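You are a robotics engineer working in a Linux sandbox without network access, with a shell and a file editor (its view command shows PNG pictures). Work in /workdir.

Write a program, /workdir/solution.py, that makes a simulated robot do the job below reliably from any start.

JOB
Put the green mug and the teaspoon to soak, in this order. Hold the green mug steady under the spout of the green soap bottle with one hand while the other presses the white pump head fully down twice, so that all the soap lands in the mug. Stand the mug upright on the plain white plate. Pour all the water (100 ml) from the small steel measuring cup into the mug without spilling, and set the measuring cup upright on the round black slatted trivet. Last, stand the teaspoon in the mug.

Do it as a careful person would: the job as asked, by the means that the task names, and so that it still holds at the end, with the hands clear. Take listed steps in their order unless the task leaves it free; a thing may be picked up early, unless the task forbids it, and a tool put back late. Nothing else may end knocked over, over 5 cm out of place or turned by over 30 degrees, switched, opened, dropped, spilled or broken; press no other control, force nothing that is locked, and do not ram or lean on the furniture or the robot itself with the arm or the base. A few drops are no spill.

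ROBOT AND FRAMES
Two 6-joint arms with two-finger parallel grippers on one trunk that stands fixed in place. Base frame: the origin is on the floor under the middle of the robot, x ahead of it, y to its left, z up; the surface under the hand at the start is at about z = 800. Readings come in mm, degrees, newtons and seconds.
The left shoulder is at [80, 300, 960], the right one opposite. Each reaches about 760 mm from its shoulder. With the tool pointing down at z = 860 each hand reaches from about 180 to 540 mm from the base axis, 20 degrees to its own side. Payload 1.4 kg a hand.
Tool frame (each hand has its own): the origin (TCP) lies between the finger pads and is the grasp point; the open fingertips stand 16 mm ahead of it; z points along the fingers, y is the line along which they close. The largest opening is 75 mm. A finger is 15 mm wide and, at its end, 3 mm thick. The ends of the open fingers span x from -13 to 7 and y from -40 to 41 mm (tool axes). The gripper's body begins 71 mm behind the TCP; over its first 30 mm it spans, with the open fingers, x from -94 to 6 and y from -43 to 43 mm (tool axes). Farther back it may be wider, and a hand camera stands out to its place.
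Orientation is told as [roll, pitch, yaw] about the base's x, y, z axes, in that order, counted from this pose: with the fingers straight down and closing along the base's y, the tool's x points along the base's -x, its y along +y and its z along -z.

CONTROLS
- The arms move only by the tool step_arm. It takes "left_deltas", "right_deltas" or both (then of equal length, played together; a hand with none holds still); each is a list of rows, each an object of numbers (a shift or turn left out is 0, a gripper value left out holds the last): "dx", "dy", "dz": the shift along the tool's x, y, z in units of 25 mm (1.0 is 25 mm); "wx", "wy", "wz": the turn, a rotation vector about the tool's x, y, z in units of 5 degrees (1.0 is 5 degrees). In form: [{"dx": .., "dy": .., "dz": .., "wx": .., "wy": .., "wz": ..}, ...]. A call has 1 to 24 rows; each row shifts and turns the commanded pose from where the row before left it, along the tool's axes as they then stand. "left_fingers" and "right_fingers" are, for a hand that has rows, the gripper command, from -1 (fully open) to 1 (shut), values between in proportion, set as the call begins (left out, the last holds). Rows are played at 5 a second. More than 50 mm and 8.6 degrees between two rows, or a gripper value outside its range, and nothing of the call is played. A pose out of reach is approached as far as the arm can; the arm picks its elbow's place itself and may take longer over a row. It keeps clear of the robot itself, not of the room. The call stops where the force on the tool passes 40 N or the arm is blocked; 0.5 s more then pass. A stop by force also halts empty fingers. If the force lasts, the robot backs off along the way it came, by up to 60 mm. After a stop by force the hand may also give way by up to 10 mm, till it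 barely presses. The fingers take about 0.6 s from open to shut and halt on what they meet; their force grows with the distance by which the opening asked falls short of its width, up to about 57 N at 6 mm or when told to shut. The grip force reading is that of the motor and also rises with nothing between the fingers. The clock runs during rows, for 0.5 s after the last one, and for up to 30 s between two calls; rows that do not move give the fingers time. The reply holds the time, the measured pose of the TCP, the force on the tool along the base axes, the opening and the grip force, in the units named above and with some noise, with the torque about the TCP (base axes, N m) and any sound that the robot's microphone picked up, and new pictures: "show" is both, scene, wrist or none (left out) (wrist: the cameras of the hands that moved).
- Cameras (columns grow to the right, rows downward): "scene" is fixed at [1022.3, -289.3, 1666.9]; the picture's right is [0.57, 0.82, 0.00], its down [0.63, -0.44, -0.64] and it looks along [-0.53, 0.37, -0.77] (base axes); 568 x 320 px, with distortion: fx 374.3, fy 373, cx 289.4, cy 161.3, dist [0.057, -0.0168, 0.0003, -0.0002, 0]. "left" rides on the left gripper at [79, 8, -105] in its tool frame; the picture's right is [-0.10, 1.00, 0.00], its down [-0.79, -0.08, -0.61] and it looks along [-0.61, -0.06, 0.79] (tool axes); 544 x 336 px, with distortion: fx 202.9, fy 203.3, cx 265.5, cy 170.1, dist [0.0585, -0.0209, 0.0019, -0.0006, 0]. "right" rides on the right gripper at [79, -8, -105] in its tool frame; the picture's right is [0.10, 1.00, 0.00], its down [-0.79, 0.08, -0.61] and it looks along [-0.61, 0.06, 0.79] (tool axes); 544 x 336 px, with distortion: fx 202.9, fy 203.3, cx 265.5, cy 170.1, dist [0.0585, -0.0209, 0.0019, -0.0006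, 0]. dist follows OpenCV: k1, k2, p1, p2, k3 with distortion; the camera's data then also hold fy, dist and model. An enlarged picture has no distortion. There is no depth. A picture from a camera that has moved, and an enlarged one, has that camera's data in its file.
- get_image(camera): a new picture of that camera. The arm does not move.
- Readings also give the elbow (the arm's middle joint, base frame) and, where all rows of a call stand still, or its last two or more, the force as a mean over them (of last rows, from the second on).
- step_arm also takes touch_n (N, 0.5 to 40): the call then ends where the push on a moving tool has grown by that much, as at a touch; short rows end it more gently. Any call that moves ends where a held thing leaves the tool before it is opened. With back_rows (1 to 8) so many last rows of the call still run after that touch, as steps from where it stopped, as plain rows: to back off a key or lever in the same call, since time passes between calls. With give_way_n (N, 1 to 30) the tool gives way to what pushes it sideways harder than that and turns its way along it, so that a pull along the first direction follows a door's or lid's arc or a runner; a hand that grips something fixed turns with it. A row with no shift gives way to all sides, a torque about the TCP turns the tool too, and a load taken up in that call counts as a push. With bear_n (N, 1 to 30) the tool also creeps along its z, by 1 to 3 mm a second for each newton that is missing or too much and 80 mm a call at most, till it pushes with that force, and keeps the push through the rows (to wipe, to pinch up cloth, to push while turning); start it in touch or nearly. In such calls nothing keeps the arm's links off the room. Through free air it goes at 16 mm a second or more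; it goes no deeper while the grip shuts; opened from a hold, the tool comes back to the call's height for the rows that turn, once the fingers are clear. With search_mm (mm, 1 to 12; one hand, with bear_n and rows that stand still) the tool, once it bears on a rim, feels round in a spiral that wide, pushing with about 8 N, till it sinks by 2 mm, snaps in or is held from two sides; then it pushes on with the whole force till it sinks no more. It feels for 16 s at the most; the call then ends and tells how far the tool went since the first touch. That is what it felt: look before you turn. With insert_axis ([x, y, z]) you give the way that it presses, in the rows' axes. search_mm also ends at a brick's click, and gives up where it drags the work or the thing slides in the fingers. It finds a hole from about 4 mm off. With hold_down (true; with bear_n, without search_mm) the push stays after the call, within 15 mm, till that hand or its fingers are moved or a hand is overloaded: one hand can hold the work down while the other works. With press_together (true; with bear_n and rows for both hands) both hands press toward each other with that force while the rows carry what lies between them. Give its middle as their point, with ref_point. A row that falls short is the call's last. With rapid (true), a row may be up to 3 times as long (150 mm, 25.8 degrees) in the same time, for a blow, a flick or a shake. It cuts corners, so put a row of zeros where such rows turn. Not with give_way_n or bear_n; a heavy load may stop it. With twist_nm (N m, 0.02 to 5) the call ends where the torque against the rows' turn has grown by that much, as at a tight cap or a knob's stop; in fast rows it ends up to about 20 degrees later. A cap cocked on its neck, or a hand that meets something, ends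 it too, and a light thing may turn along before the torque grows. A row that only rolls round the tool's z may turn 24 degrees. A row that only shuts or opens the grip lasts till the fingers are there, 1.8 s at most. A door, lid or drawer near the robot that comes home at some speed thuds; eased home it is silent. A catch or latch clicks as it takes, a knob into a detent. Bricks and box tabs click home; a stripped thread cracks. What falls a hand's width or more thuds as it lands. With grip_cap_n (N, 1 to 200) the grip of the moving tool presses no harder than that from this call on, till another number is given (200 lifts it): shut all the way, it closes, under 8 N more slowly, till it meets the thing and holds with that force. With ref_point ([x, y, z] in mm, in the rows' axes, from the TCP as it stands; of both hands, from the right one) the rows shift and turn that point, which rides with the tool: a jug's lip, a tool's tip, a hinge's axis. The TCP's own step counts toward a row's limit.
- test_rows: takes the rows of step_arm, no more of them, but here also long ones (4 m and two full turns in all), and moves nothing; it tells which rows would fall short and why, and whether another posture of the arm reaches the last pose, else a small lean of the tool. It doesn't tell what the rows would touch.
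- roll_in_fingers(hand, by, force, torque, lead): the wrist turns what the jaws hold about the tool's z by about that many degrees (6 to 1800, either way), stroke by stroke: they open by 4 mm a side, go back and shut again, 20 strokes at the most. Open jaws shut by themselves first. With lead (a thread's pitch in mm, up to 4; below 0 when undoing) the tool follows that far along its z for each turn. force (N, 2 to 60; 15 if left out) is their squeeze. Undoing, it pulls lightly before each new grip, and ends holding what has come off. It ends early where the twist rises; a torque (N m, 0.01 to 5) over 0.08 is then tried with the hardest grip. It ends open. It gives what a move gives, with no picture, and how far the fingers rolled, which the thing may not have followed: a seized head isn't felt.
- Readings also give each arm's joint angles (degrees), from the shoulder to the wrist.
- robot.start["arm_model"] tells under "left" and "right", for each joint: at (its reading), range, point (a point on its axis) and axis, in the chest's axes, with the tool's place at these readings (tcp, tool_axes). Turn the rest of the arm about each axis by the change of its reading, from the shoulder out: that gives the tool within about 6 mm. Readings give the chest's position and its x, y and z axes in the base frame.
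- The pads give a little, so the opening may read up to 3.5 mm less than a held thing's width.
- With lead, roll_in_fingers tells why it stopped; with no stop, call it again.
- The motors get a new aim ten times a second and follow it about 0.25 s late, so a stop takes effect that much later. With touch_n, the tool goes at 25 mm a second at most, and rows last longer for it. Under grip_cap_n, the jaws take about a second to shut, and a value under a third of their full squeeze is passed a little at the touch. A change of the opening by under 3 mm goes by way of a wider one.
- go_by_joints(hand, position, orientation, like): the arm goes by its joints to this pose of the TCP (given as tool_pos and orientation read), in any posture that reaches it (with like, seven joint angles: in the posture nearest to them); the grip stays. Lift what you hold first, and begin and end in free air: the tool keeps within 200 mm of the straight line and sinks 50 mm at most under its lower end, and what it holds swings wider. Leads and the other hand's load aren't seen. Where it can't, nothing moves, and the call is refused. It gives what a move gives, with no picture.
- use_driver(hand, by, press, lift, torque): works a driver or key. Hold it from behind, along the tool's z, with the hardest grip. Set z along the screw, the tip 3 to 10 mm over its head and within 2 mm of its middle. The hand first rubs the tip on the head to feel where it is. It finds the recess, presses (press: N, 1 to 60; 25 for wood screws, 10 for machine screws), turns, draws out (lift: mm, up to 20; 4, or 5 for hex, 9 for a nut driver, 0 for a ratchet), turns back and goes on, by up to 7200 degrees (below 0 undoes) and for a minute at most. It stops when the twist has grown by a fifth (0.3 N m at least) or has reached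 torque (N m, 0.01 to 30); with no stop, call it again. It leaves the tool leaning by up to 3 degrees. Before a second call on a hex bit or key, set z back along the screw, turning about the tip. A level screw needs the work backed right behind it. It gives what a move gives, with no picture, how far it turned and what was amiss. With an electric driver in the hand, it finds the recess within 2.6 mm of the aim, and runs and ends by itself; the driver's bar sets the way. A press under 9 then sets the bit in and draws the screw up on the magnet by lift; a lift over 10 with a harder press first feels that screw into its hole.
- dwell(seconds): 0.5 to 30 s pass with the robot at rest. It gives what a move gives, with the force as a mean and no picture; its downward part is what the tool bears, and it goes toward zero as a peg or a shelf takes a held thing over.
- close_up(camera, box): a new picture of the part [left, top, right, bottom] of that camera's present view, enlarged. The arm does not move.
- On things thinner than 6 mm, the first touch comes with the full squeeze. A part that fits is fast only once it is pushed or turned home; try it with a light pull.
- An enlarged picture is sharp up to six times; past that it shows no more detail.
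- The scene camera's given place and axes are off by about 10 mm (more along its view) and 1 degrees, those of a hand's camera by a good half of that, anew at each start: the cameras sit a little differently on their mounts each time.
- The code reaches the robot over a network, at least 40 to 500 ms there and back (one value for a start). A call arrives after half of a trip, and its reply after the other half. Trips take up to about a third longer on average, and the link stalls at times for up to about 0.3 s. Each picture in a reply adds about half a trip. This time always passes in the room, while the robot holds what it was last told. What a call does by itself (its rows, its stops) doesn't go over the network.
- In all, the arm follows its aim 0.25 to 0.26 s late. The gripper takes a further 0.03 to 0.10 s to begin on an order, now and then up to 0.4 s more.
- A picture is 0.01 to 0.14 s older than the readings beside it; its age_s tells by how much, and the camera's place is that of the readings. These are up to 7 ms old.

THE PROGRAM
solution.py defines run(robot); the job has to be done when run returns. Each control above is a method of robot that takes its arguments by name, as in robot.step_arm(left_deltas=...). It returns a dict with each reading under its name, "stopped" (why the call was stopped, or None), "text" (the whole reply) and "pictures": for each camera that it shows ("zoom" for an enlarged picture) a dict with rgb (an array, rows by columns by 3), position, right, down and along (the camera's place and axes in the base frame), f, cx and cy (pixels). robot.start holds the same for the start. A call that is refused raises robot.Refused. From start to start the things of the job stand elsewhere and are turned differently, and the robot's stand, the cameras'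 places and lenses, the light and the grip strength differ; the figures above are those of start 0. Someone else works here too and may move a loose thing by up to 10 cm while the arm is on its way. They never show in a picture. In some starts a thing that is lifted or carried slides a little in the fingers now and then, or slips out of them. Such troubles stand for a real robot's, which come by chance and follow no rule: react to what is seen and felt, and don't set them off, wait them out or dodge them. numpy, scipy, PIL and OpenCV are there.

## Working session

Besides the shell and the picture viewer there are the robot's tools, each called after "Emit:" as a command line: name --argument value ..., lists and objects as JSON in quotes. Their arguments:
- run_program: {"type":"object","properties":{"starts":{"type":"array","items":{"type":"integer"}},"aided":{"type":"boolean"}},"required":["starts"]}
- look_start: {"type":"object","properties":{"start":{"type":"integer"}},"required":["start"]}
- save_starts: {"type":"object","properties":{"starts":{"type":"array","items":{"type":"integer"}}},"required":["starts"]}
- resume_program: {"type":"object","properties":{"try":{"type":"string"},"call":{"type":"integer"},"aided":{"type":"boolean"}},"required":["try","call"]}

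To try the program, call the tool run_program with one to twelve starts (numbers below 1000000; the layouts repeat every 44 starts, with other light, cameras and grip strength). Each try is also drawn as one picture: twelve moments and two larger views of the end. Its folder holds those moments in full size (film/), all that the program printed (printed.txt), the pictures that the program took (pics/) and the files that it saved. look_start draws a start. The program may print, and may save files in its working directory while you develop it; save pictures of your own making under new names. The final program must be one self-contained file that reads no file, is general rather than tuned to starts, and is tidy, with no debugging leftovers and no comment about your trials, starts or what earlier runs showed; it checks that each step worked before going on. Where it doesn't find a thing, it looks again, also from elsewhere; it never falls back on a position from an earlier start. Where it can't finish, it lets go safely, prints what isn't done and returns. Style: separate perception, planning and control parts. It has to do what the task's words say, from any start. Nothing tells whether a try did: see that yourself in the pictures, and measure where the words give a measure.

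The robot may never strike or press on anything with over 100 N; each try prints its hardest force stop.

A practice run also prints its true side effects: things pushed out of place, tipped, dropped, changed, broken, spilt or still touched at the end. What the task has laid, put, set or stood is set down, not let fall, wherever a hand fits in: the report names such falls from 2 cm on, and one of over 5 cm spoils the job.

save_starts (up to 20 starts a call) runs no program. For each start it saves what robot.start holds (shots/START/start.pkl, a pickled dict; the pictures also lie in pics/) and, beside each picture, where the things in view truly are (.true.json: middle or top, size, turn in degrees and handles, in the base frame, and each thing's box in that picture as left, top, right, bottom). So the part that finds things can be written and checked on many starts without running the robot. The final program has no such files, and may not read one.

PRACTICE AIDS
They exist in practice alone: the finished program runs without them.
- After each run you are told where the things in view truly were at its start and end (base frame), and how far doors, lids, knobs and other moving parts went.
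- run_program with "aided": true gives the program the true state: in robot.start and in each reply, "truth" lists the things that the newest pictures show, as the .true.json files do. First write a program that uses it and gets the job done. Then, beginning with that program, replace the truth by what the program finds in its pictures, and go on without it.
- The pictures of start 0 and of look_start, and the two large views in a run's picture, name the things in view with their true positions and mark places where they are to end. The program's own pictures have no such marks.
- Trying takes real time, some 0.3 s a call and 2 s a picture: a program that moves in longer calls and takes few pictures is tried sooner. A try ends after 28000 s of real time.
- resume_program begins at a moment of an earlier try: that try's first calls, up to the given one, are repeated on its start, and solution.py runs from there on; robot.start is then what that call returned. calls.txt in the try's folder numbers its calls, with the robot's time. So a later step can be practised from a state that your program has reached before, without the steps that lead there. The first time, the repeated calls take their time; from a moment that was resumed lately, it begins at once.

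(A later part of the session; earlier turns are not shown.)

```bash
cd /workdir && sed -n 1,360p src/b_perception.py
```

```text
from a_models import *  # dev-only

# ======================================================================================
# PERCEPTION: outlines of the things, matched to pictures and fused in one belief
# ======================================================================================

# A mark is a point of a thing with what a picture should show there. Its columns: point (3),
# tangent (3), radius of the tube whose outline it lies on (signed), cue, weight.
EDGE, GREEN, NOT_GREEN, DARK, PLAIN, BUSY = range(6)


def marks(points, count, radius=0.0, cue=EDGE, weight=1.0):
    """Marks along a line; with a radius, along both outlines of a tube round it."""
    cuts = spaced(points, 2 * count + 1)
    tangents = np.diff(cuts[::2], axis=0)
    rows = np.c_[cuts[1::2], tangents / length(tangents)[:, None]]
    return np.vstack([np.c_[rows, np.tile([offset, cue, weight], (count, 1))] for offset in {radius, -radius}])


def upright(bottom, top):
    return [(0, 0, bottom), (0, 0, top)]


def both_sides(points, count, **options):
    return [marks(np.asarray(points) * [1, sign, 1], count, **options) for sign in (1, -1)]


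CUP_HANDLE_SIDE = np.array([(43, 7.3, 50.4), (85, 8.3, 50.4), (114, 9.8, 50.2), (122, 7.6, 50.3), (125.5, 2, 50.3)])
SPOON_BOWL_SIDE = np.array([(-23, 0, 9), (-21, 5.4, 9), (-14, 11, 8.5), (-4, 14, 8.4), (5, 14.6, 8.3), (13, 13, 8.4), (21.5, 6, 8.7)])

# For each thing: the marks that look alike from every side, and those that tell how it is turned.
MARKS = {
    "mug": ([marks(arc(37.4, 94.6), 28), marks(arc(37, 1.7), 20, weight=0.7), marks(upright(8, 90), 7, 38.4),
             *[marks(arc(35.5, z), 12, cue=GREEN) for z in (20, 47, 75)], marks(arc(18, 95), 6, cue=NOT_GREEN, weight=2)],
            [marks(MUG_HANDLE, 10, 5.7), marks(MUG_HANDLE[1:-1], 8, cue=GREEN, weight=1.5)]),
    "cup": ([marks(arc(38.8, 52), 32), marks(upright(8, 48), 3, 36.8, weight=0.4), marks(arc(36.4, 0.5), 16, weight=0.3),
             marks(arc(20, 52), 6, cue=NOT_GREEN), marks(upright(15, 35), 3, 55, PLAIN, 0.4)],
            both_sides(CUP_HANDLE_SIDE, 10)),
    "spoon": ([marks(arc(6, 8), 5, cue=BUSY), marks(arc(42, 0), 8, cue=PLAIN, weight=0.5)],
              [*both_sides(SPOON_BOWL_SIDE, 10), marks(SPOON_HANDLE[:4], 6, 1.7), marks(SPOON_HANDLE[3:], 6, 2.9),
               marks(SPOON_HANDLE[1:], 5, 17, PLAIN, 0.5), marks([(130, -9, 3), (130, 9, 3)], 2, cue=PLAIN)]),
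    "bottle": ([marks(upright(8, 96), 8, 39.3), marks(arc(38.4, 1), 20, weight=0.7), marks(arc(39.2, 100.5), 16, weight=0.3),
                marks(upright(120, 131), 2, 15.5), marks(arc(15, 175.5), 10, weight=0.5),
                *[marks(arc(r, z), 8, cue=GREEN) for r, z in ((36.5, 17), (36.5, 90), (24, 109), (10, 124))],
                marks(arc(7, 176), 4, cue=NOT_GREEN)],
               [marks([(17, 0, 167.8), (72, 0, 167.8)], 7, 3.0, weight=0.8), marks([(20, 0, 168), (70, 0, 168)], 4, cue=NOT_GREEN),
                *[marks(arc(40, z, -50, 50), 5, weight=0.7) for z in (29.5, 80)],
                *both_sides([(24.6, 31.5, 33), (24.6, 31.5, 75)], 3, weight=0.7),
                *[marks(arc(39, z, -42, 42), 5, cue=NOT_GREEN) for z in (40, 68)], marks(arc(36.5, 54, 70, 290), 12, cue=GREEN)]),
    "plate": ([marks(arc(99.4, 19.2), 48), marks(arc(68, 19), 12, cue=PLAIN), marks(arc(30, 19), 5, cue=PLAIN)], []),
    "trivet": ([marks(arc(90.3, 16), 48), marks(arc(85, 18), 24, cue=DARK), marks(arc(25, 17), 8, cue=NOT_GREEN)], []),
    "roll": ([marks(arc(55.6, 230), 24), marks(arc(20, 229.5), 12), marks(upright(10, 225), 10, 55.5), marks(arc(55.7, 0), 16),
              marks(upright(40, 150), 5, 25, PLAIN)], []),
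    "jug": ([marks(arc(60, 145), 28), marks(upright(10, 70), 4, 52), marks(upright(70, 135), 4, 56.5),
             marks(arc(50, 1), 20), marks(arc(30, 100), 6, cue=NOT_GREEN)], []),
}
CORES = {"mug": (35.0, 4.0, 92.0), "cup": (35.0, 4.0, 49.0), "bottle": (36.0, 4.0, 97.0)}


@dataclass
class Outline:
    marks: np.ndarray
    core: tuple = None

    @classmethod
    def of(cls, name, body=True, turned=True, on_table=True):
        rows = np.vstack(MARKS[name][0] * body + MARKS[name][1] * turned).astype(np.float32)
        return cls(rows if on_table else rows[rows[:, 7] != PLAIN], CORES.get(name))

    @classmethod
    def of_fingers(cls, opening):
        outer = np.array([(6, 3.1, 12), (6, 5, 0), (6, 8.4, -15), (6, 14.9, -30), (6, 21.2, -45), (6, 24.2, -54)])
        inner = np.array([(-7, 0.2, 14), (-20, 0.7, 2), (-35, 1.8, -14), (-48, 2.6, -29)])
        apart = [0, opening / 2.0, 0]
        return cls(np.vstack(both_sides(outer + apart, 12) + both_sides(inner + apart, 9)).astype(np.float32))

    def behind_core(self, points, rays):
        """Which points the thing's own body hides."""
        if self.core is None:
            return np.zeros(points.shape[:-1], bool)
        radius, bottom, top = self.core
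        x, y, z = np.moveaxis(points, -1, 0)
        dx, dy, dz = np.moveaxis(rays, -1, 0)
        a, b = dx * dx + dy * dy + 1e-6, x * dx + y * dy
        root = np.sqrt(np.maximum(b * b - a * (x * x + y * y - radius ** 2), 0.0))
        dz = np.where(dz == 0, 1e-6, dz)
        low, high = (bottom - z) / dz, (top - z) / dz
        enter = np.maximum(np.maximum((-b - root) / a, np.minimum(low, high)), 0.0)
        return enter < np.minimum((-b + root) / a, np.maximum(low, high))


def camera_pose(picture):
    pose = shift(picture["position"])
    axes = np.stack([picture[axis] for axis in ("right", "down", "along")], -1)
    pose[:3, :3] = Rotation.from_matrix(axes).as_matrix()
    return pose


def pinhole(picture, f, centre, size):
    """The picture as a plain pinhole camera would have taken it, and where it has content."""
    lens = np.array([[picture["f"], 0, picture["cx"]], [0, picture.get("fy", picture["f"]), picture["cy"]], [0, 0, 1]])
    plain = np.array([[f, 0, centre[0]], [0, f, centre[1]], [0, 0, 1]])
    u, v = cv2.initUndistortRectifyMap(lens, np.asarray(picture.get("dist", np.zeros(5))), None, plain, size, cv2.CV_32FC1)
    height, width = picture["rgb"].shape[:2]
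    inset = np.minimum(np.minimum(u, width - 1 - u), np.minimum(v, height - 1 - v))
    return cv2.remap(picture["rgb"], u, v, cv2.INTER_LINEAR, borderMode=cv2.BORDER_REPLICATE), np.maximum(inset, 0.0)


def ramp(values, low, high):
    return np.clip((values - low) / (high - low), 0.0, 1.0)


class View:
    """Pictures from one place, joined and turned into maps of the cues."""

    def __init__(self, camera, pictures):
        self.camera, self.f = camera, float(pictures[0]["f"])
        corners = np.array([(np.array([(0, 0), p["rgb"].shape[1::-1]]) - (p["cx"], p["cy"])) * self.f / p["f"] for p in pictures])
        self.centre = -corners[:, 0].min(0)
        self.size = tuple(int(n) for n in corners[:, 1].max(0) + self.centre)
        total, share = np.zeros(self.size[::-1] + (3,), np.float32), np.zeros(self.size[::-1], np.float32)
        for picture in pictures:
            rgb, inset = pinhole(picture, self.f, self.centre, self.size)
            total += rgb * (inset + 1e-4)[..., None]
            share += inset + 1e-4
        self.rgb = (total / share[..., None]).astype(np.uint8)
        self.blank = share < 2.5
        self.cover = np.where(self.blank, 0, np.inf).astype(np.float32)
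        self._find_cues()

    def _find_cues(self):
        smooth = cv2.GaussianBlur(self.rgb.astype(np.float32), (0, 0), 0.9)
        gx, gy = (cv2.Sobel(smooth, cv2.CV_32F, *order, scale=0.125) for order in ((1, 0), (0, 1)))
        power, doubled = cv2.cartToPolar((gx * gx - gy * gy).mean(-1), 2.0 * (gx * gy).mean(-1))
        slope = np.sqrt(power)
        grain = float(np.clip(np.percentile(slope[::3, ::3], 35), 0.35, 1.2))
        dx, dy = (np.int16(50.0 * part) for part in cv2.polarToCart(slope, doubled / 2.0))
        ridge = cv2.Canny(dx, dy, 90.0 * grain, 140.0 * grain, L2gradient=True) > 0
        strength = (ridge * slope / (slope + 4.0 * grain)).astype(np.float32)
        self._edges, self._blurred = cv2.merge(cv2.polarToCart(strength, doubled)), (None, None)

        red, green, blue = cv2.split(smooth + 6.0)
        bright, dim = np.maximum(np.maximum(red, green), blue), np.minimum(np.minimum(red, green), blue)
        white = np.percentile(bright[::3, ::3], 92)
        greenness = ramp(1.0 - np.maximum(red, blue) / green, 0.08, 0.22)
        calm = 1.0 - ramp(cv2.blur(slope, (3, 3)), 2.0 + 2.0 * grain, 5.0 + 3.0 * grain)
        plain = calm * ramp(bright / white, 0.33, 0.48) * ramp(dim / bright, 0.7, 0.78)
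        cues = [np.ones_like(red), greenness, 1.0 - greenness, 1.0 - ramp(bright / white, 0.6, 0.8), plain, 1.0 - calm]
        self.cues = np.stack([np.uint8(255.0 * cue) for cue in cues], -1)

    def edges(self, blur):
        """Thin edges as vectors of twice their normal's angle, spread over some pixels."""
        blur = 1.5 ** round(np.log(blur) / np.log(1.5))
        if self._blurred[0] != blur:
            self._blurred = blur, cv2.GaussianBlur(self._edges, (0, 0), blur) * np.float32(2.5 * blur)
        return self._blurred[1]

    def pixels(self, points):
        """Pixels of points that are given in the camera's frame."""
        return points[..., :2] * (self.f / np.maximum(points[..., 2:], 10.0)) + self.centre.astype(points.dtype)

    def cells(self, pixels):
        u, v = (np.clip(pixels[..., i] + 0.5, 0, self.size[i] - 1).astype(np.int32) for i in (0, 1))
        return v, u

    def hide(self, parts):
        """Note the convex parts (in the camera's frame) that may stand before a thing."""
        self.cover.fill(np.inf)
        rim = direction(np.arange(0.0, 360.0, 45.0))
        for part in sorted(parts, key=lambda part: -part[:, 2].mean()):
            part = part[part[:, 2] > 15.0]
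            if len(part):
                points = (part[:, None, :3] + (part[:, None, 3:] + 2.0) * rim).reshape(-1, 3)
                hull = cv2.convexHull(np.int32(np.clip(self.pixels(points), -5000, 5000)))
                cv2.fillConvexPoly(self.cover, hull, float(part[:, 2].mean()))
        self.cover[self.blank] = 0.0

    def project(self, outline, poses):
        """Pixels, normals and depths of the marks, and which of them face the camera."""
        poses = poses.astype(np.float32) if len(poses) > 10 else poses
        points, tangents, radii = outline.marks[:, :3], outline.marks[:, 3:6], outline.marks[:, 6:7]
        rays = inverse(poses)[:, None, :3, 3] - points
        across = np.cross(tangents, rays)
        distance = np.sqrt((across * across).sum(-1, keepdims=True)) + 1e-6
        across /= distance
        sine = np.clip(radii / distance, -0.9, 0.9)
        normals = np.sqrt(1.0 - sine * sine) * across + sine * np.cross(across, tangents)
        points = points + radii * normals
        rotations = np.swapaxes(poses[:, :3, :3], 1, 2)
        inside = points @ rotations + poses[:, None, :3, 3]
        normals = (normals @ rotations)[..., :2]
        normals /= np.sqrt((normals * normals).sum(-1, keepdims=True)) + 1e-9
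        return self.pixels(inside), normals, inside[..., 2], ~outline.behind_core(points, rays)

    def strength(self, cells, normals, blur):
        """How strong an edge with these normals lies at these cells; negative for one that crosses."""
        field, (x, y) = self.edges(blur)[cells], np.moveaxis(normals, -1, 0)
        return np.clip(field[..., 0] * (x * x - y * y) + field[..., 1] * 2.0 * x * y, -0.5, 0.8)

    def judge(self, outline, poses, blur):
        """For each pose: how well what is seen of the thing fits (about 0 to 1), and how much is seen."""
        cue, weights = outline.marks[:, 7].astype(int), outline.marks[:, 8]
        fits, shares = [], []
        for chunk in np.array_split(poses, 1 + len(poses) * len(cue) // 100000):
            pixels, normals, depths, facing = self.project(outline, chunk)
            cells = self.cells(pixels)
            seen = weights * (facing & (self.cover[cells] > np.maximum(depths, 0.0)) & (depths > 20.0))
            edge, colour = seen * (cue == EDGE), seen * (cue != EDGE)
            fit = (edge * self.strength(cells, normals, blur)).sum(1) / (0.8 * edge.sum(1) + 1.0)
            fits.append(fit - (colour * (1.0 - self.cues[cells + (cue,)] / np.float32(255))).sum(1) / (colour.sum(1) + 1.0))
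            shares.append(seen.sum(1) / np.maximum((weights * facing).sum(1), 0.6 * weights.sum()))
        return np.concatenate(fits), np.concatenate(shares)


def evidence(fit, share):
    return share * (fit - 0.15)


@dataclass
class Match:
    """A thing's pose in one view, as a twist from the expected one."""
    step: np.ndarray
    information: np.ndarray
    fit: float
    share: float
    surprise: float


def normal_motion(view, outline, pose, step):
    """The marks at a pose, and how far each moves across its edge for each part of a twist."""
    pixels, normals, depths, facing = view.project(outline, pose @ twist(step + np.vstack([np.zeros(6), 0.01 * np.eye(6)])))
    seen = facing[0] & (view.cover[view.cells(pixels[0])] > np.maximum(depths[0], 0.0)) & (depths[0] > 20.0)
    seen &= outline.marks[:, 7] == EDGE
    jacobian = ((pixels[1:] - pixels[0]) * normals[0]).sum(-1).T / 0.01
    return pixels[0][seen], normals[0][seen], depths[0][seen], outline.marks[seen, 8], jacobian[seen]


def refine(view, outline, pose, prior, step):
    """Pull the outline onto the nearest edges."""
    offsets, information = np.arange(-8.0, 8.5, 0.5), np.zeros((6, 6))
    for width in (3.0, 2.5, 2.0, 1.6, 1.4, 1.4):
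        pixels, normals, depths, weights, jacobian = normal_motion(view, outline, pose, step)
        cells = view.cells(pixels[:, None] + offsets[:, None] * normals[:, None])
        pull = np.maximum(view.strength(cells, normals[:, None], 0.7), 0.0) ** 2 * np.exp(-0.5 * (offsets / width) ** 2)
        total = pull.sum(1) + 1e-9
        variance = (0.7 ** 2 + (0.7 * view.f / depths) ** 2) * max(1.0, len(pixels) / 16.0)
        weighted = jacobian.T * (weights * total / (total + 0.3) / variance)
        information = weighted @ jacobian
        step = step + np.linalg.solve(information + prior, weighted @ (pull @ offsets / total) - prior @ step)
    fit, share = view.judge(outline, (pose @ twist(step))[None], 1.5)
    return Match(step, information, float(fit[0]), float(share[0]), float(step @ prior @ step))


def match(view, outline, pose, spread, rng):
    """The best fit among the poses that a covariance round the expected one allows."""
    root, prior = np.linalg.cholesky(spread), np.linalg.inv(spread)
    jacobian = normal_motion(view, outline, pose, np.zeros(6))[-1]
    doubt = np.sqrt(((jacobian @ root) ** 2).sum(1).mean()) if len(jacobian) else 0.0
    best, scale = np.zeros((1, 6)), 1.3
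    while doubt * scale > 1.2:
        count = int(np.clip(60.0 * doubt * scale, 150, 1500))
        tries = np.vstack([best, best[np.arange(count) % len(best)] + scale * rng.standard_normal((count, 6))])
        merit = evidence(*view.judge(outline, pose @ twist(tries @ root.T), np.clip(doubt * scale / 3.5, 1.5, 6.0)))
        best, scale = tries[np.argsort(0.006 * (tries ** 2).sum(1) - merit)[:20]], 0.5 * scale
    found = [refine(view, outline, pose, prior, step) for step in np.vstack([np.zeros(6), best[:3] @ root.T])[:1 + 3 * (len(best) > 1)]]
    return max(found, key=lambda m: evidence(m.fit, m.share) - 0.006 * m.surprise)


class Belief:
    """A Kalman filter over the errors of cameras and arms and over the poses of the things.

    Each block of the state has six numbers. A thing's block is a twist from its anchor, which lies
    in the base frame or, while the thing is held, in the tool frame of its holder.
    """

    ARM_DOUBT = {"offset": [0.7, 0.7, 0.7, 3.5, 1.5, 1.5], "base": [15, 8, 10, 0.2, 0.2, 0.2],
                 "mount": [4.5, 4.5, 4.5, 0.5, 0.5, 0.5], "slack": [0.12, 0.15, 0.15, 0.25, 0.25, 0.25]}
    MATCH_FLOOR = np.diag(np.square([0.6, 0.6, 0.6, 0.6, 0.6, 1.0]))

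    def __init__(self, start):
        doubts = {"scene": [10, 10, 16, 1, 1, 1], **{name: np.ones(6) for name in SOLIDS},
                  **{(side, part): doubt for side in SIDES for part, doubt in self.ARM_DOUBT.items()}}
        self.block = {key: slice(6 * i, 6 * i + 6) for i, key in enumerate(doubts)}
        self.state = np.zeros(6 * len(doubts))
        self.spread = np.diag(np.square(np.concatenate(list(doubts.values()))))
        self.anchor, self.holder = {}, {}
        self.scene = camera_pose(start["pictures"]["scene"])
        self.joints = {side: read_joints(start, side) for side in SIDES}
        self.opening = {side: start[side + "_gripper_width"] for side in SIDES}
        self.mount = {}
        for side in SIDES:
            read = forward(self.joints[side], side)
            self.mount[side] = inverse(read) @ camera_pose(start["pictures"][side])
            self.tell(lambda x: self.tool(side, x)[..., :3, 3] - read[:3, 3], [6.0, 6.0, 6.0])

    def _part(self, key, x):
        return (self.state if x is None else x)[..., self.block[key]]

    def model_joints(self, side, x=None):
        """The angles at which the links truly stand."""
        return self.joints[side] + self._part((side, "offset"), x) + self._part((side, "slack"), x)

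    def base(self, side, x=None):
        return shift(arm_root(side)) @ twist(self._part((side, "base"), x)) @ shift(-arm_root(side))

    def tool(self, side, x=None):
        return self.base(side, x) @ forward(self.model_joints(side, x), side)

    def camera(self, camera, x=None):
        if camera == "scene":
            return self.scene @ twist(self._part("scene", x))
        return self.tool(camera, x) @ self.mount[camera] @ twist(self._part((camera, "mount"), x))

    def local(self, name, x=None):
        """A thing's pose in its holder's tool frame, or in the base frame if it has no holder."""
        return self.anchor[name] @ twist(self._part(name, x))

    def pose(self, name, x=None):
        return self.tool(self.holder[name], x) @ self.local(name, x) if name in self.holder else self.local(name, x)

    def parts(self, without=()):
        """The convex parts of the arms and of the things."""
        arms = [move_beads(self.base(side), part) for side in SIDES
                for part in arm_parts(self.model_joints(side), side, self.opening[side])]
        return arms + [move_beads(self.pose(name), part) for name in self.anchor if name not in without
                       for part in SOLIDS[name].parts()]

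    def _neighbours(self):
        return self.state + np.vstack([np.zeros_like(self.state), 0.01 * np.eye(len(self.state))])

    def linearise(self, function):
        """A pose that depends on the state, and how it twists as the state changes."""
        poses = function(self._neighbours())
        return poses[0], untwist(inverse(poses[0]) @ poses[1:]).T / 0.01

    def doubt(self, function):
        """The standard deviations of a pose that depends on the state."""
        jacobian = self.linearise(function)[1]
        return np.sqrt(np.diag(jacobian @ self.spread @ jacobian.T))

    def _update(self, jacobian, information, pull):
        cross = self.spread @ jacobian.T
        gain = cross @ np.linalg.inv(np.eye(len(pull)) + information @ jacobian @ cross)
        self.state = self.state + gain @ pull
        spread = self.spread - gain @ information @ cross.T
        self.spread = (spread + spread.T) / 2.0

    def tell(self, function, doubt):
        """Take in that a function of the state is zero, within these standard deviations."""
        values, information = function(self._neighbours()), np.diag(1.0 / np.square(doubt))
        self._update((values[1:] - values[0]).T / 0.01, information, -information @ values[0])

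    def absorb(self, jacobian, found):
        """Take in a match of the pose that has this jacobian."""
        pull = (np.linalg.inv(jacobian @ self.spread @ jacobian.T) + found.information) @ found.step
        damping = np.linalg.inv(np.eye(6) + found.information @ self.MATCH_FLOOR)
        self._update(jacobian, damping @ found.information, damping @ pull)

    def loosen(self, key, doubt):
        self.spread[self.block[key], self.block[key]] += np.diag(np.square(doubt))
```

```bash
cd /workdir && sed -n 360,690p src/b_perception.py
```

```text
        self.spread[self.block[key], self.block[key]] += np.diag(np.square(doubt))

    def shake(self, name, doubt):
        """A thing may have shifted: on the table, or (in the tool's axes) between the fingers."""
        change, local = np.eye(6), self.local(name)
        if name in self.holder:
            change = untwist(inverse(local) @ twist(0.01 * change) @ local).T / 0.01
        self.spread[self.block[name], self.block[name]] += change @ np.diag(np.square(doubt)) @ change.T

    def define(self, name, function, doubt, holder=None):
        """Give a thing a new pose, as a function of the state, with some more doubt."""
        self.anchor[name], jacobian = self.linearise(function)
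        change = np.eye(len(self.state))
        change[self.block[name]] = jacobian
        self.spread = change @ self.spread @ change.T
        self.state[self.block[name]] = 0.0
        self.loosen(name, doubt)
        self.holder.pop(name, None)
        if holder:
            self.holder[name] = holder

    def place(self, name, pose, doubt, holder=None):
        self.define(name, lambda x: np.tile(pose, (len(x), 1, 1)), doubt, holder)

    def hold(self, name, side, pose, doubt):
        """A hand holds a thing; its pose and the doubt are in the tool's frame."""
        self.place(name, pose, np.full(6, 0.3), side)
        self.shake(name, doubt)

    def forget(self, name):
        self.anchor.pop(name, None)
        self.holder.pop(name, None)

    def read(self, reply):
        for side in SIDES:
            self.arm_moved(side, read_joints(reply, side), reply[side + "_gripper_width"])

    def arm_moved(self, side, joints, opening):
        """The play in an arm's joints changes as it moves."""
        block, moved = self.block[side, "slack"], np.abs(joints - self.joints[side]).max()
        keep = np.exp(-moved / 40.0) * (1.0 - 0.1 * min(moved, 1.0))
        self.state[block] *= keep
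        self.spread[block] *= keep
        self.spread[:, block] *= keep
        self.loosen((side, "slack"), np.sqrt(1.0 - keep ** 2) * np.array(self.ARM_DOUBT["slack"]))
        self.joints[side], self.opening[side] = joints, opening


def peaks(spots, merit, apart, count):
    """The best spots that lie some way from each other."""
    order, chosen = np.argsort(-merit), []
    while len(order) and len(chosen) < count:
        chosen.append(order[0])
        order = order[length(spots[order] - spots[order[0]]) > apart]
    return chosen


class Table:
    """A map of the table within reach: where it is, where it is bare, and where something unknown lies."""

    STEP, CLUTTER_HEIGHT = 5.0, 150.0
    CORNER = np.array([100.0, -950.0])
    GRID = CORNER + STEP * np.moveaxis(np.mgrid[:170, :380], 0, -1)
    IN_REACH = np.min([length(GRID - arm_root("left")[:2]), length(GRID - arm_root("right")[:2])], axis=0) < 880.0

    def __init__(self):
        self.inside = self.IN_REACH
        self._room = np.zeros(self.inside.shape, np.float32)
        self._clutter = np.full(self.inside.shape, 999.0, np.float32)

    def survey(self, view, eye):
        """Map it from a view in which the known things and the arms have been hidden."""
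        cells = view.cells(view.pixels(carry(eye, np.dstack([self.GRID, np.full(self.inside.shape, TABLE_Z)]))))
        known, colour = np.isfinite(view.cover[cells]), view.rgb[cells].astype(float) + 1.0
        plain = (view.cues[cells][..., PLAIN] > 128) & ~known
        light = colour.mean(-1)
        top = np.median(colour[plain & (light >= np.percentile(light[plain], 75))], axis=0)
        ratio = colour / top
        alike = plain & (ratio.min(-1) > 0.68) & (ratio.min(-1) > 0.9 * ratio.max(-1))
        count, labels = cv2.connectedComponents(np.uint8(self._grow(alike, -6.0)), connectivity=4)
        bright = np.bincount(labels[ratio.min(-1) > 0.88], minlength=count)[1:]
        bare = self._grow(np.isin(labels, 1 + np.flatnonzero(bright > 0.1 * bright.max())), 6.0)
        hull = cv2.fillConvexPoly(np.zeros(bare.shape, np.uint8), cv2.convexHull(cv2.findNonZero(np.uint8(bare))), 1) > 0
        strange = self._grow(hull, -15.0) & ~alike & ~self._grow(known, 20.0)
        strange = self._grow(self._grow(strange, -6.0), 6.0) | view.blank[cells]
        self.inside = self._grow(hull, 15.0) & self.IN_REACH
        self._clutter = self._distance(strange & (np.cumsum(bare, axis=0) * self.STEP > 60.0))
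        self._room = self._distance(~hull | strange)

    def _distance(self, mask):
        return np.minimum(cv2.distanceTransform(np.uint8(~mask), cv2.DIST_L2, 5), 200.0) * self.STEP

    def _grow(self, mask, by):
        return self._distance(mask) <= by if by > 0 else self._distance(~mask) > -by

    def _cells(self, points):
        index = np.int32((points[..., :2] - self.CORNER) / self.STEP + 0.5)
        return tuple(np.clip(index[..., i], 0, self.inside.shape[i] - 1) for i in (0, 1))

    def spots(self, near=None, within=np.inf):
        return self.GRID[self.inside & (True if near is None else length(self.GRID - near[:2]) < within)]

    def room(self, points):
        """How far these points lie from the table's edge and from unknown things."""
        return self._room[self._cells(points)]

    def clutter_distance(self, points):
        return np.hypot(self._clutter[self._cells(points)], np.maximum(points[..., 2] - TABLE_Z - self.CLUTTER_HEIGHT, 0.0))


class Sight:
    """Takes pictures, finds the things in them and keeps the belief up to date."""

    ORDER = ("bottle", "trivet", "plate", "mug", "roll", "jug", "cup", "spoon")
    FIT = {"mug": 0.45, "cup": 0.42, "spoon": 0.38, "bottle": 0.42, "plate": 0.25, "trivet": 0.55, "roll": 0.33, "jug": 0.33}
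    FIRST_FIT = {"mug": 0.5, "cup": 0.55, "spoon": 0.5, "bottle": 0.45, "plate": 0.45, "trivet": 0.7, "roll": 0.55, "jug": 0.62}
    SLID_FIT = {"mug": 0.52, "cup": 0.55, "spoon": 0.62}
    WORK_RADIUS = 530.0
    DETAIL = {"mug": 0.45, "cup": 0.45, "spoon": 0.62, "bottle": 0.42}
    YAWS = np.arange(0.0, 360.0, 4.0)
    GRAZING = np.sin(np.radians(24.0))

    def __init__(self, robot, belief):
        self.robot, self.belief = robot, belief
        self.table, self.rng = Table(), np.random.default_rng(0)
        self.turn_votes, self.decoys = {}, {name: [] for name in SOLIDS}

    def rest(self, seconds):
        self.belief.read(self.robot.dwell(seconds=seconds))

    def hand_view(self, side):
        self.rest(0.5)
        return View(side, [self.robot.get_image(camera=side)["pictures"][side]])

    def _zoom(self, centre, part):
        """An enlarged part of the scene camera's picture."""
        size = np.array(self.robot.start["pictures"]["scene"]["rgb"].shape[1::-1])
        corner = np.clip(np.asarray(centre) - part / 2.0, 0.0, 1.0 - part)
        box = [int(round(n)) for n in np.r_[corner * size, (corner + part) * size]]
        return self.robot.close_up(camera="scene", box=box)["pictures"]["zoom"]

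    def overview(self):
        return View("scene", [self._zoom((u, v), 0.4) for u in (0.2, 0.5, 0.8) for v in (0.2, 0.5, 0.8)])

    def scene_view(self, point, reach):
        """The scene camera's view of what lies within some reach of a point."""
        picture, inside = self.robot.start["pictures"]["scene"], carry(inverse(self.belief.camera("scene")), point)
        size, scale = np.array(picture["rgb"].shape[1::-1]), picture["f"] / inside[2]
        centre = (inside[:2] * scale + (picture["cx"], picture["cy"])) / size
        return View("scene", [self._zoom(centre, float(np.clip(2.0 * reach * scale / size[1], 0.2, 0.5)))])

    def _match(self, view, outline, function):
        pose, jacobian = self.belief.linearise(function)
        spread = jacobian @ self.belief.spread @ jacobian.T + 1e-6 * np.eye(6)
        return match(view, outline, pose, spread, self.rng), jacobian

    def _hide(self, view, without=()):
        eye = inverse(self.belief.camera(view.camera))
        view.hide([move_beads(eye, part) for part in self.belief.parts(without)])
        return eye

    def _hide_others(self, view, name):
        return self._hide(view, (name, "plate", "trivet"))

    def _outline(self, name):
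        return Outline.of(name, turned=name not in self.turn_votes, on_table=name not in self.belief.holder and on_table(self.belief.pose(name)))

    def _match_thing(self, view, name):
        self._hide_others(view, name)
        return self._match(view, self._outline(name), lambda x: inverse(self.belief.camera(view.camera, x)) @ self.belief.pose(name, x))

    def see_fingers(self, view):
        """Learn how a hand's camera sits on its mount from the fingers in its picture."""
        belief, side = self.belief, view.camera
        view.hide([])
        found, jacobian = self._match(view, Outline.of_fingers(belief.opening[side]),
                                      lambda x: inverse(belief.camera(side, x)) @ belief.tool(side, x))
        if found.fit > 0.6:
            belief.absorb(jacobian, found)
        return found.fit > 0.6

    def see(self, view, name, shifted=None, fits=FIT):
        """Look for a thing where it is believed to be: True, False, or None if the view can't tell.

        With shifted, it may lie off by about that much.
        """
        if shifted is not None:
            spread = self.belief.spread.copy()
            self.belief.shake(name, shifted)
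            verdict = self.see(view, name, fits=fits)
            self.belief.spread = self.belief.spread if verdict else spread
            return verdict
        belief = self.belief
        expected = self._hide_others(view, name) @ belief.pose(name)
        detail = view.f / max(expected[2, 3], 1.0) / self.DETAIL.get(name, 0.35)
        if view.judge(self._outline(name), expected[None], 1.5)[1][0] < 0.25 or detail < 0.7:
            return None
        found, jacobian = self._match_thing(view, name)
        self.last = found  # dev-only
        if found.share < (0.3 if name in belief.holder else 0.4):
            return None
        if found.fit < fits[name] or found.surprise > 25.0:
            gone = found.fit < 0.6 * self.FIT[name] or found.surprise > 25.0
            return False if gone and detail > 1.0 and found.share > 0.6 else None
        belief.absorb(jacobian, found)
        if name in self.turn_votes:
            self._vote_on_turn(view, name)
        return True

    def _vote_on_turn(self, view, name):
        """Add up over views where a thing's handle or spout points, till one way stands out."""
        belief = self.belief
        poses = inverse(belief.camera(view.camera)) @ belief.pose(name) @ turn("z", self.YAWS)
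        blur = np.clip(1.5 * view.f / poses[0, 2, 3], 1.5, 3.0)
        votes = self.turn_votes[name] = self.turn_votes[name] + evidence(*view.judge(Outline.of(name, body=False), poses, blur))
        best = self.YAWS[votes.argmax()]
        if votes.max() > max(votes[np.abs(wrap(self.YAWS - best)) > 25.0].max(), 0.0) + 0.3:
            del self.turn_votes[name]
            belief.define(name, lambda x: belief.local(name, x) @ turn("z", best), [0, 0, 0, 0, 0, 4.0])
            self.see(view, name)

    def track(self, view, name):
        """Like see, but follow a thing that has slid in the fingers or been moved on the table."""
        belief = self.belief
        if name in belief.holder:
            return (self.see(view, name, [1.5, 0.5, 1.5, 1.0, 2.0, 1.0])
                    or self.see(view, name, [7.0, 1.5, 7.0, 3.0, 10.0, 3.0], self.SLID_FIT))
        place, turns = belief.pose(name)[:3, 3], bool(MARKS[name][1])
        verdict = self.see(view, name, [0.6, 0.6, 0.0, 0.0, 0.0, 0.6 * turns])
        sight_line = belief.camera(view.camera)[:3, 3] - place
        if verdict or sight_line[2] < self.GRAZING * length(sight_line):
            return verdict or None
        if self.see(view, name, [6.0, 6.0, 1.0, 0.5, 0.5, 6.0 * turns], self.FIRST_FIT):
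            return True
        return None if verdict is None else self.find(view, name, self.table.spots(place, 135.0))

    def track_all(self, view, names=ORDER):
        return {name: self.track(view, name) for name in self.ORDER if name in names and name in self.belief.anchor}

    def choose_hold(self, views, name, poses, doubt):
        """Take the one among these poses in the tool's frame that a held thing shows."""
        belief, merits = self.belief, []
        for pose in poses:
            belief.hold(name, belief.holder[name], pose, doubt)
            found = [self._match_thing(view, name)[0] for view in views]
            merits.append(sum(evidence(one.fit, one.share) - 0.006 * one.surprise for one in found))
        self.results = merits  # dev-only
        belief.hold(name, belief.holder[name], poses[int(np.argmax(merits))], doubt)
        for view in views:
            self.see(view, name)

    def spoon_stands(self, view):
        """Whether the spoon's handle shows over the rim of the mug."""
        mug = self._hide(view, ("mug", "plate")) @ self.belief.pose("mug")
        outline = Outline(marks([(0, 0, -22), (0, 0, 38)], 14, 2.6).astype(np.float32), None)
        around, skew, lean = (grid.ravel() for grid in np.mgrid[:360:3.0, -30:31:15.0, 14:39:6.0])
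        poses = mug @ turn("z", around) @ shift([MUG_RADIUS - 6.0, 0.0, MUG_HEIGHT]) @ turn("z", skew) @ turn("y", lean)
        spread = np.diag(np.square([1.5, 1.5, 0.1, 3.0, 3.0, 0.1]))
        best = poses[peaks(poses[:, :3, 3], evidence(*view.judge(outline, poses, 1.5)), 5.0, 6)]
        found = max((match(view, outline, pose, spread, self.rng) for pose in best), key=lambda one: evidence(one.fit, one.share))
        self.last, self.best = found, best  # dev-only
        return found.fit > 0.55 and found.share > 0.7

    def _ground(self, points):
        """How high over the table a thing would rest at these places."""
        heights = np.zeros(points.shape[:-1])
        for name in PROFILES.keys() & self.belief.anchor.keys():
            heights = np.maximum(heights, np.interp(length((points - self.belief.pose(name)[:3, 3])[..., :2]), *PROFILES[name], right=0.0))
        return heights

    def _resting(self, name, spots, yaws):
        poses = standing(spots[..., 0], spots[..., 1], yaws).reshape(-1, 4, 4)
        if name in CARRIED:
            near, far = (self._ground(carry(poses, [along, 0.0, 0.0])) for along in (0.0, 110.0 * (name == "spoon")))
            poses = poses @ shift(np.outer(near, UP)) @ turn("y", np.degrees(np.arctan2(near - far, 110.0)))
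        return poses

    def _candidates(self, view, name, spots):
        """The best poses among these spots: first by the round body alone, then in every turn."""
        eye = self._hide_others(view, name)
        poses = eye @ self._resting(name, spots, 0.0)
        blur = np.clip(3.0 * view.f / np.median(length(poses[:, :3, 3])), 1.5, 5.0)
        fit, share = view.judge(Outline.of(name, turned=False), poses, blur)
        merit = np.where(share > 0.3, np.sqrt(share) * (fit + 0.5), -9.0)
        spots = spots[peaks(spots, merit, *((6.0, 250) if name == "spoon" else (15.0, 20)))]
        poses = self._resting(name, spots[:, None], self.YAWS if MARKS[name][1] else np.zeros(1))
        merit = evidence(*view.judge(Outline.of(name), eye @ poses, blur))
        poses = poses[peaks(carry(poses, [60.0, 0, 0]), merit, 15.0, 6)]
        spread = np.diag(np.square([4.0, 4.0, 4.0, 1.0, 1.0, 3.0]))
        return [(pose, match(view, Outline.of(name), eye @ pose, spread, self.rng)) for pose in poses]

    def find(self, view, name, spots):
        """Search these spots for a thing; if it is there, the belief has it from now on."""
        belief = self.belief
        for other in set(belief.anchor) - set(belief.holder) - {name}:
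            stacked = {name, other} & set(CARRIED) and {name, other} & set(PROFILES)
            if SOLIDS[other].drums and not stacked:
                room = SOLIDS[other].drums[0][0] + (SOLIDS[name].drums[0][0] if SOLIDS[name].drums else 15.0)
                spots = spots[length(spots - belief.pose(other)[:2, 3]) > room - 12.0]
        if not len(spots):
            return False
        pose, found = max(self._candidates(view, name, spots), key=lambda pair: evidence(pair[1].fit, pair[1].share))
        self.last = self.first = found  # dev-only
        if found.fit < self.FIRST_FIT[name] or found.share < 0.4:
            return False
        rocking = 1.0 + 8.0 * (name == "spoon" and not on_table(pose))
        belief.place(name, pose @ twist(found.step * [1, 1, 0, 0, 0, 1]),
                     [25.0, 25.0, 0.3 * rocking, 0.3 * rocking, 0.3 * rocking, 8.0 if name == "spoon" else 0.1])
        if name in CORES:
            self.turn_votes[name] = np.zeros(len(self.YAWS))
        self.see(view, name)
        return True

    def likely_spots(self, name):
        """The things of the job stand round the bottle; where a look-alike was found, the thing is not."""
        if name == "roll":
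            return self.table.GRID[self.table.IN_REACH]
        known = "bottle" in self.belief.anchor
        spots = self.table.spots(self.belief.pose("bottle")[:3, 3], self.WORK_RADIUS) if known else self.table.spots()
        for decoy in self.decoys[name]:
            spots = spots[length(spots - decoy[:2]) > 45.0]
        return spots

    def find_missing(self, view, names):
        """Search a view for those of the things that are not known yet."""
        for name in self.ORDER:
            if name in names and name not in self.belief.anchor:
                self.find(view, name, self.likely_spots(name))

    def map_table(self, view):
        self.table.survey(view, self._hide(view))
```

```bash
cd /workdir && cat exp/devhooks.py exp/replay.py exp/t49.py tools/lg.sh; for s in 49 51; do echo == $s; cat runs/031_start$s/printed.txt | head -30; ls runs/031_start$s | grep -v '^v[0-9]'; done
```

```text
# ---- dev hooks (logging only) ----
import time as _time, traceback as _tb, os as _os, pickle as _pk
np.set_printoptions(precision=1,suppress=True,linewidth=220)
_LOG=None;_BL=[];_HELD=set();_TR={};_N=[0];_CLK=[0.]
def _p(*a): print('%6.1f'%_CLK[0],*a,file=_LOG,flush=True)
_NAMES={'mug':'mug','cup':'measuring cup','spoon':'teaspoon','plate':'side plate','trivet':'trivet','bottle':'soap bottle'}
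_CEN={'mug':(19,0,47.5),'cup':(43.5,0,26),'spoon':(47,0,7),'plate':(0,0,10),'trivet':(0,0,9),'bottle':(0,0,66)}
def _err(B,name):
    t=_TR.get(_NAMES.get(name))
    if t is None or name not in B.anchor: return ''
    P=B.pose(name);e=carry(P,_CEN[name])-t['centre']
    return 'err%s y%d tilt %d/%s'%(e.round().astype(int),wrap(yaw_of(P)+180*(name=='spoon')-t['yaw']) if name in('mug','cup','spoon') else 0,lean_of(P),t.get('tilt'))
class _Proxy:
    def __init__(s,r): s._r=r;s.start=r.start;s.Refused=r.Refused;s._note(r.start)
    def _note(s,r):
        if 'clock' in r: _CLK[0]=r['clock']
        for t in r.get('truth') or ():
            o=_TR.get(t['name']);_TR[t['name']]=t
            if o and _BL and _LOG and t['name']!='soap pump':
                d=np.subtract(t['centre'],o['centre']);n={v:k for k,v in _NAMES.items()}.get(t['name'])
                if (length(d)>2.5 or abs(wrap(t.get('yaw',0)-o.get('yaw',0)))>3) and n not in _BL[0].holder and n not in _HELD: _p('MOVED',t['name'],d,wrap(t.get('yaw',0)-o.get('yaw',0)))
            if _BL: _HELD.discard({v:k for k,v in _NAMES.items()}.get(t['name']))
        if _BL: _HELD.update(_BL[0].holder)
    def __getattr__(s,k):
        f=getattr(s._r,k)
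        def g(**kw):
            r=f(**kw);s._note(r)
            if k=='step_arm':
                sd='left' if 'left_deltas' in kw else 'right'
                _p('      step',sd[0],len(kw[sd+'_deltas']),np.array(r[sd+'_tool_pos']),'w',r[sd+'_gripper_width'],'F',np.array(r[sd+'_contact_force']),r['stopped'] or '',*[l for l in r['text'].split('\n') if 'sound' in l.lower() or 'short' in l.lower() or 'heard' in l.lower()])
            return r
        return g
def _wrap(cls,name,after=None,before=None):
    f=getattr(cls,name)
    def g(self,*a,**k):
        if before: before(self,*a,**k)
        r=f(self,*a,**k)
        if after: after(self,r,*a,**k)
        return r
    setattr(cls,name,g)
def _draw(view,S):
    sc=1 if view.size[0]>700 else 1.5
    im=cv2.resize(view.rgb,None,fx=sc,fy=sc,interpolation=cv2.INTER_CUBIC);B=S.belief
    for name in B.anchor:
        eye=S._hide_others(view,name);o=Outline.of(name);px,nr,dp,fc=view.project(o,(eye@B.pose(name))[None])
        seen=view.cover[view.cells(px[0])]>dp[0]
        for p,n,f,m,s,d in zip(px[0],nr[0],fc[0],o.marks,seen,dp[0]):
            if not f or d<20 or abs(p).max()>5000: continue
            p=(p+.5)*sc-.5;t=np.array([-n[1],n[0]])*1.5*sc
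            if m[7]==0: cv2.line(im,tuple(np.int32((p-t)*16)),tuple(np.int32((p+t)*16)),(255,0,0) if s else (0,0,255),1,cv2.LINE_AA,4)
    _N[0]+=1;cv2.imwrite('v%03d.jpg'%_N[0],im[...,::-1],[cv2.IMWRITE_JPEG_QUALITY,88]);return _N[0]
_FITS={}
def _see_before(S,view,name,shifted=None,fits=None): S.last=None
def _see_after(S,r,view,name,shifted=None,fits=None):
    if shifted is None: _FITS.setdefault(name,[]).append('-' if S.last is None else '%s%.2f/%.1f/%d'%({True:'',False:'F',None:'?'}[r],S.last.fit,S.last.share,S.last.surprise))
_wrap(Sight,'see',_see_after,_see_before)
def _track_after(S,r,view,*a):
    _p('   view',_draw(view,S),view.camera,' '.join('%s:%s'%(k,','.join(v)) for k,v in _FITS.items() if set(v)!={'-'}),list(S.turn_votes) or '');_FITS.clear()
_wrap(Sight,'track_all',_track_after)
_wrap(Sight,'find',lambda S,r,view,name,*a:_p('   find',view.camera,name,r,'%.2f/%.1f'%(S.first.fit,S.first.share) if hasattr(S,'first') else '',_err(S.belief,name)))
_wrap(Sight,'choose_hold',lambda S,r,views,*a:_p('   hold',[_draw(v,S) for v in views],r,np.round(np.array(S.results)*100),_err(S.belief,'spoon')))
def _ss(S,r,view):
    _p('  spoon_stands',view.camera,r,'%.2f/%.1f'%(S.last.fit,S.last.share));_pk.dump((view.rgb,view.f,view.centre,inverse(S.belief.camera(view.camera))@S.belief.pose('mug')),open('stands%d.pkl'%_N[0],'wb'))
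_wrap(Sight,'spoon_stands',_ss)
_wrap(Scout,'check',lambda s,r,side,names:_p('  check',side,r,*['| %s %s'%(n,_err(s.belief,n)) for n in names]))
def _surv(s,r):
    _BL[:]=[s.belief]
    for n in s.belief.anchor: _p('  have',n,s.belief.pose(n)[:2,3],'%d'%yaw_of(s.belief.pose(n)),n in s.sure,_err(s.belief,n))
    for sd in SIDES: _p('  cal',sd,s.belief._part((sd,'offset'),None),s.belief._part((sd,'base'),None)[:3])
    tb=s.sight.table;cv2.imwrite('table.png',np.uint8(np.dstack([tb.inside*120,np.minimum(tb._room*2,255),(tb._clutter==0)*255]))[::-1,::-1])
_wrap(Scout,'survey',_surv)
_wrap(Scout,'look_at',before=lambda s,p,e:_p('look_at',p))
_wrap(Router,'route',lambda s,r,a,b:_p('    route',s.space.side,None if r is None else len(r),'m%d'%s.margin,'gaps',s.end_gaps,'to',b))
_wrap(Arm,'settle',lambda s,r,*a:_p('    settled',s.side,'miss %.1f W %.1f'%(s.miss(),s.weight())))
_wrap(Job,'reach_over',lambda s,r,name,st:_p('PICK',name,r[0],GRASPS[name].index(r[1]),s.planner.totals[:3]))
_wrap(Job,'bring',lambda s,r,side,st,c,*a:_p('BROUGHT',st.name,type(st).__name__,st.meets,r,'%.1f'%c[r or 0]))
_wrap(Job,'on_pump',lambda s,r,side,touch:_p('  on_pump',r,carry(s.belief.tool(side),FINGERTIP)-carry(touch,FINGERTIP),'tilt %d'%(180-lean_of(touch))))
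def _rec(s):
    _p('RECOVER',_N[0]);_pk.dump((s.belief.__dict__,s.sight.table.__dict__),open('belief%d.pkl'%_N[0],'wb'))
_wrap(Job,'recover',before=_rec)
_oi=Trouble.__init__
def _ti(self,*a): _p('TROUBLE',*a);_oi(self,*a)
Trouble.__init__=_ti
_run=run
def run(robot):
    global _LOG
    cv2.setNumThreads(1);_LOG=open('log.txt','w');t0=_time.process_time()
    try: _run(_Proxy(robot))
    except Exception: _tb.print_exc(file=_LOG);print('CRASH',_tb.format_exc()[-400:])
    _p('cpu',_time.process_time()-t0);_LOG.close()
from ptest import *
from c_planning import *
import pickle,glob
def load(run,n):
    b,t=pickle.load(open(f'/workdir/runs/{run}/belief{n}.pkl','rb'))
    B=Belief.__new__(Belief);B.__dict__.update(b);T=Table();T.__dict__.update(t);return B,T,Planner(B,T)
from replay import *
for run,n,name,side,st in (('030_start49',31,'mug','left',lambda:SoapStation(P)),('030_start51',54,'cup','left',lambda:PourStation(B))):
    B,T,P=load(run,n);S=st();hold=inverse(B.local(name));g=replace(GRASPS[name][2],hold=hold)
    c=S.rate(P._spaces(name)[side],g);print(np.sort(c)[:5])
    sp=P.space(side,hollow=('mug',))
    for w in np.argsort(c)[:2]:
        t=time.time();R=Router(sp,14,name,hold);r=R.route(B.joints[side],sp.joints(S.paths[w,0]@hold));print(w,r and len(r),R.margin,R.end_gaps,time.time()-t)
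        if not r:
            leg=R._legs(*R.ends)[0];print(np.c_[leg,sp.clearance(np.nan_to_num(leg),14,R.load)].round())
#!/bin/bash
# lg.sh rundir from to [s]   (s: with steps)
f=/workdir/runs/$1/log.txt
if [ -n "$4" ]; then cat $f; else grep -v "  step " $f; fi | awk -v a=$2 -v b=$3 '$1+0>=a && $1+0<=b' | sed -E 's/ +/ /g; s/(roll|jug|trivet):[^ ]* ?//g' | cut -c1-${W:-210}
== 49
teaspoon in the mug: there is no place for the spoon
teaspoon in the mug: there is no place for the spoon
teaspoon in the mug: there is no place for the spoon
teaspoon in the mug: there is no place for the spoon
teaspoon in the mug: there is no place for the spoon
teaspoon in the mug: there is no place for the spoon
teaspoon in the mug: there is no place for the spoon
teaspoon in the mug: there is no place for the spoon
teaspoon in the mug: there is no place for the spoon
Giving up: there is no place for the spoon
clearing the right hand: there is no place for the spoon
Not done: teaspoon in the mug
belief116.pkl
calls.txt
film
film.png
log.txt
pics
printed.txt
solution.py
table.png
== 51
teaspoon in the mug: there is no place for the spoon
teaspoon in the mug: there is no place for the spoon
teaspoon in the mug: there is no place for the spoon
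teaspoon in the mug: there is no place for the spoon
teaspoon in the mug: there is no place for the spoon
teaspoon in the mug: there is no place for the spoon
teaspoon in the mug: there is no place for the spoon
teaspoon in the mug: there is no place for the spoon
teaspoon in the mug: there is no place for the spoon
Giving up: there is no place for the spoon
clearing the left hand: there is no place for the spoon
Not done: teaspoon in the mug
belief96.pkl
calls.txt
film
film.png
log.txt
pics
printed.txt
solution.py
table.png
```

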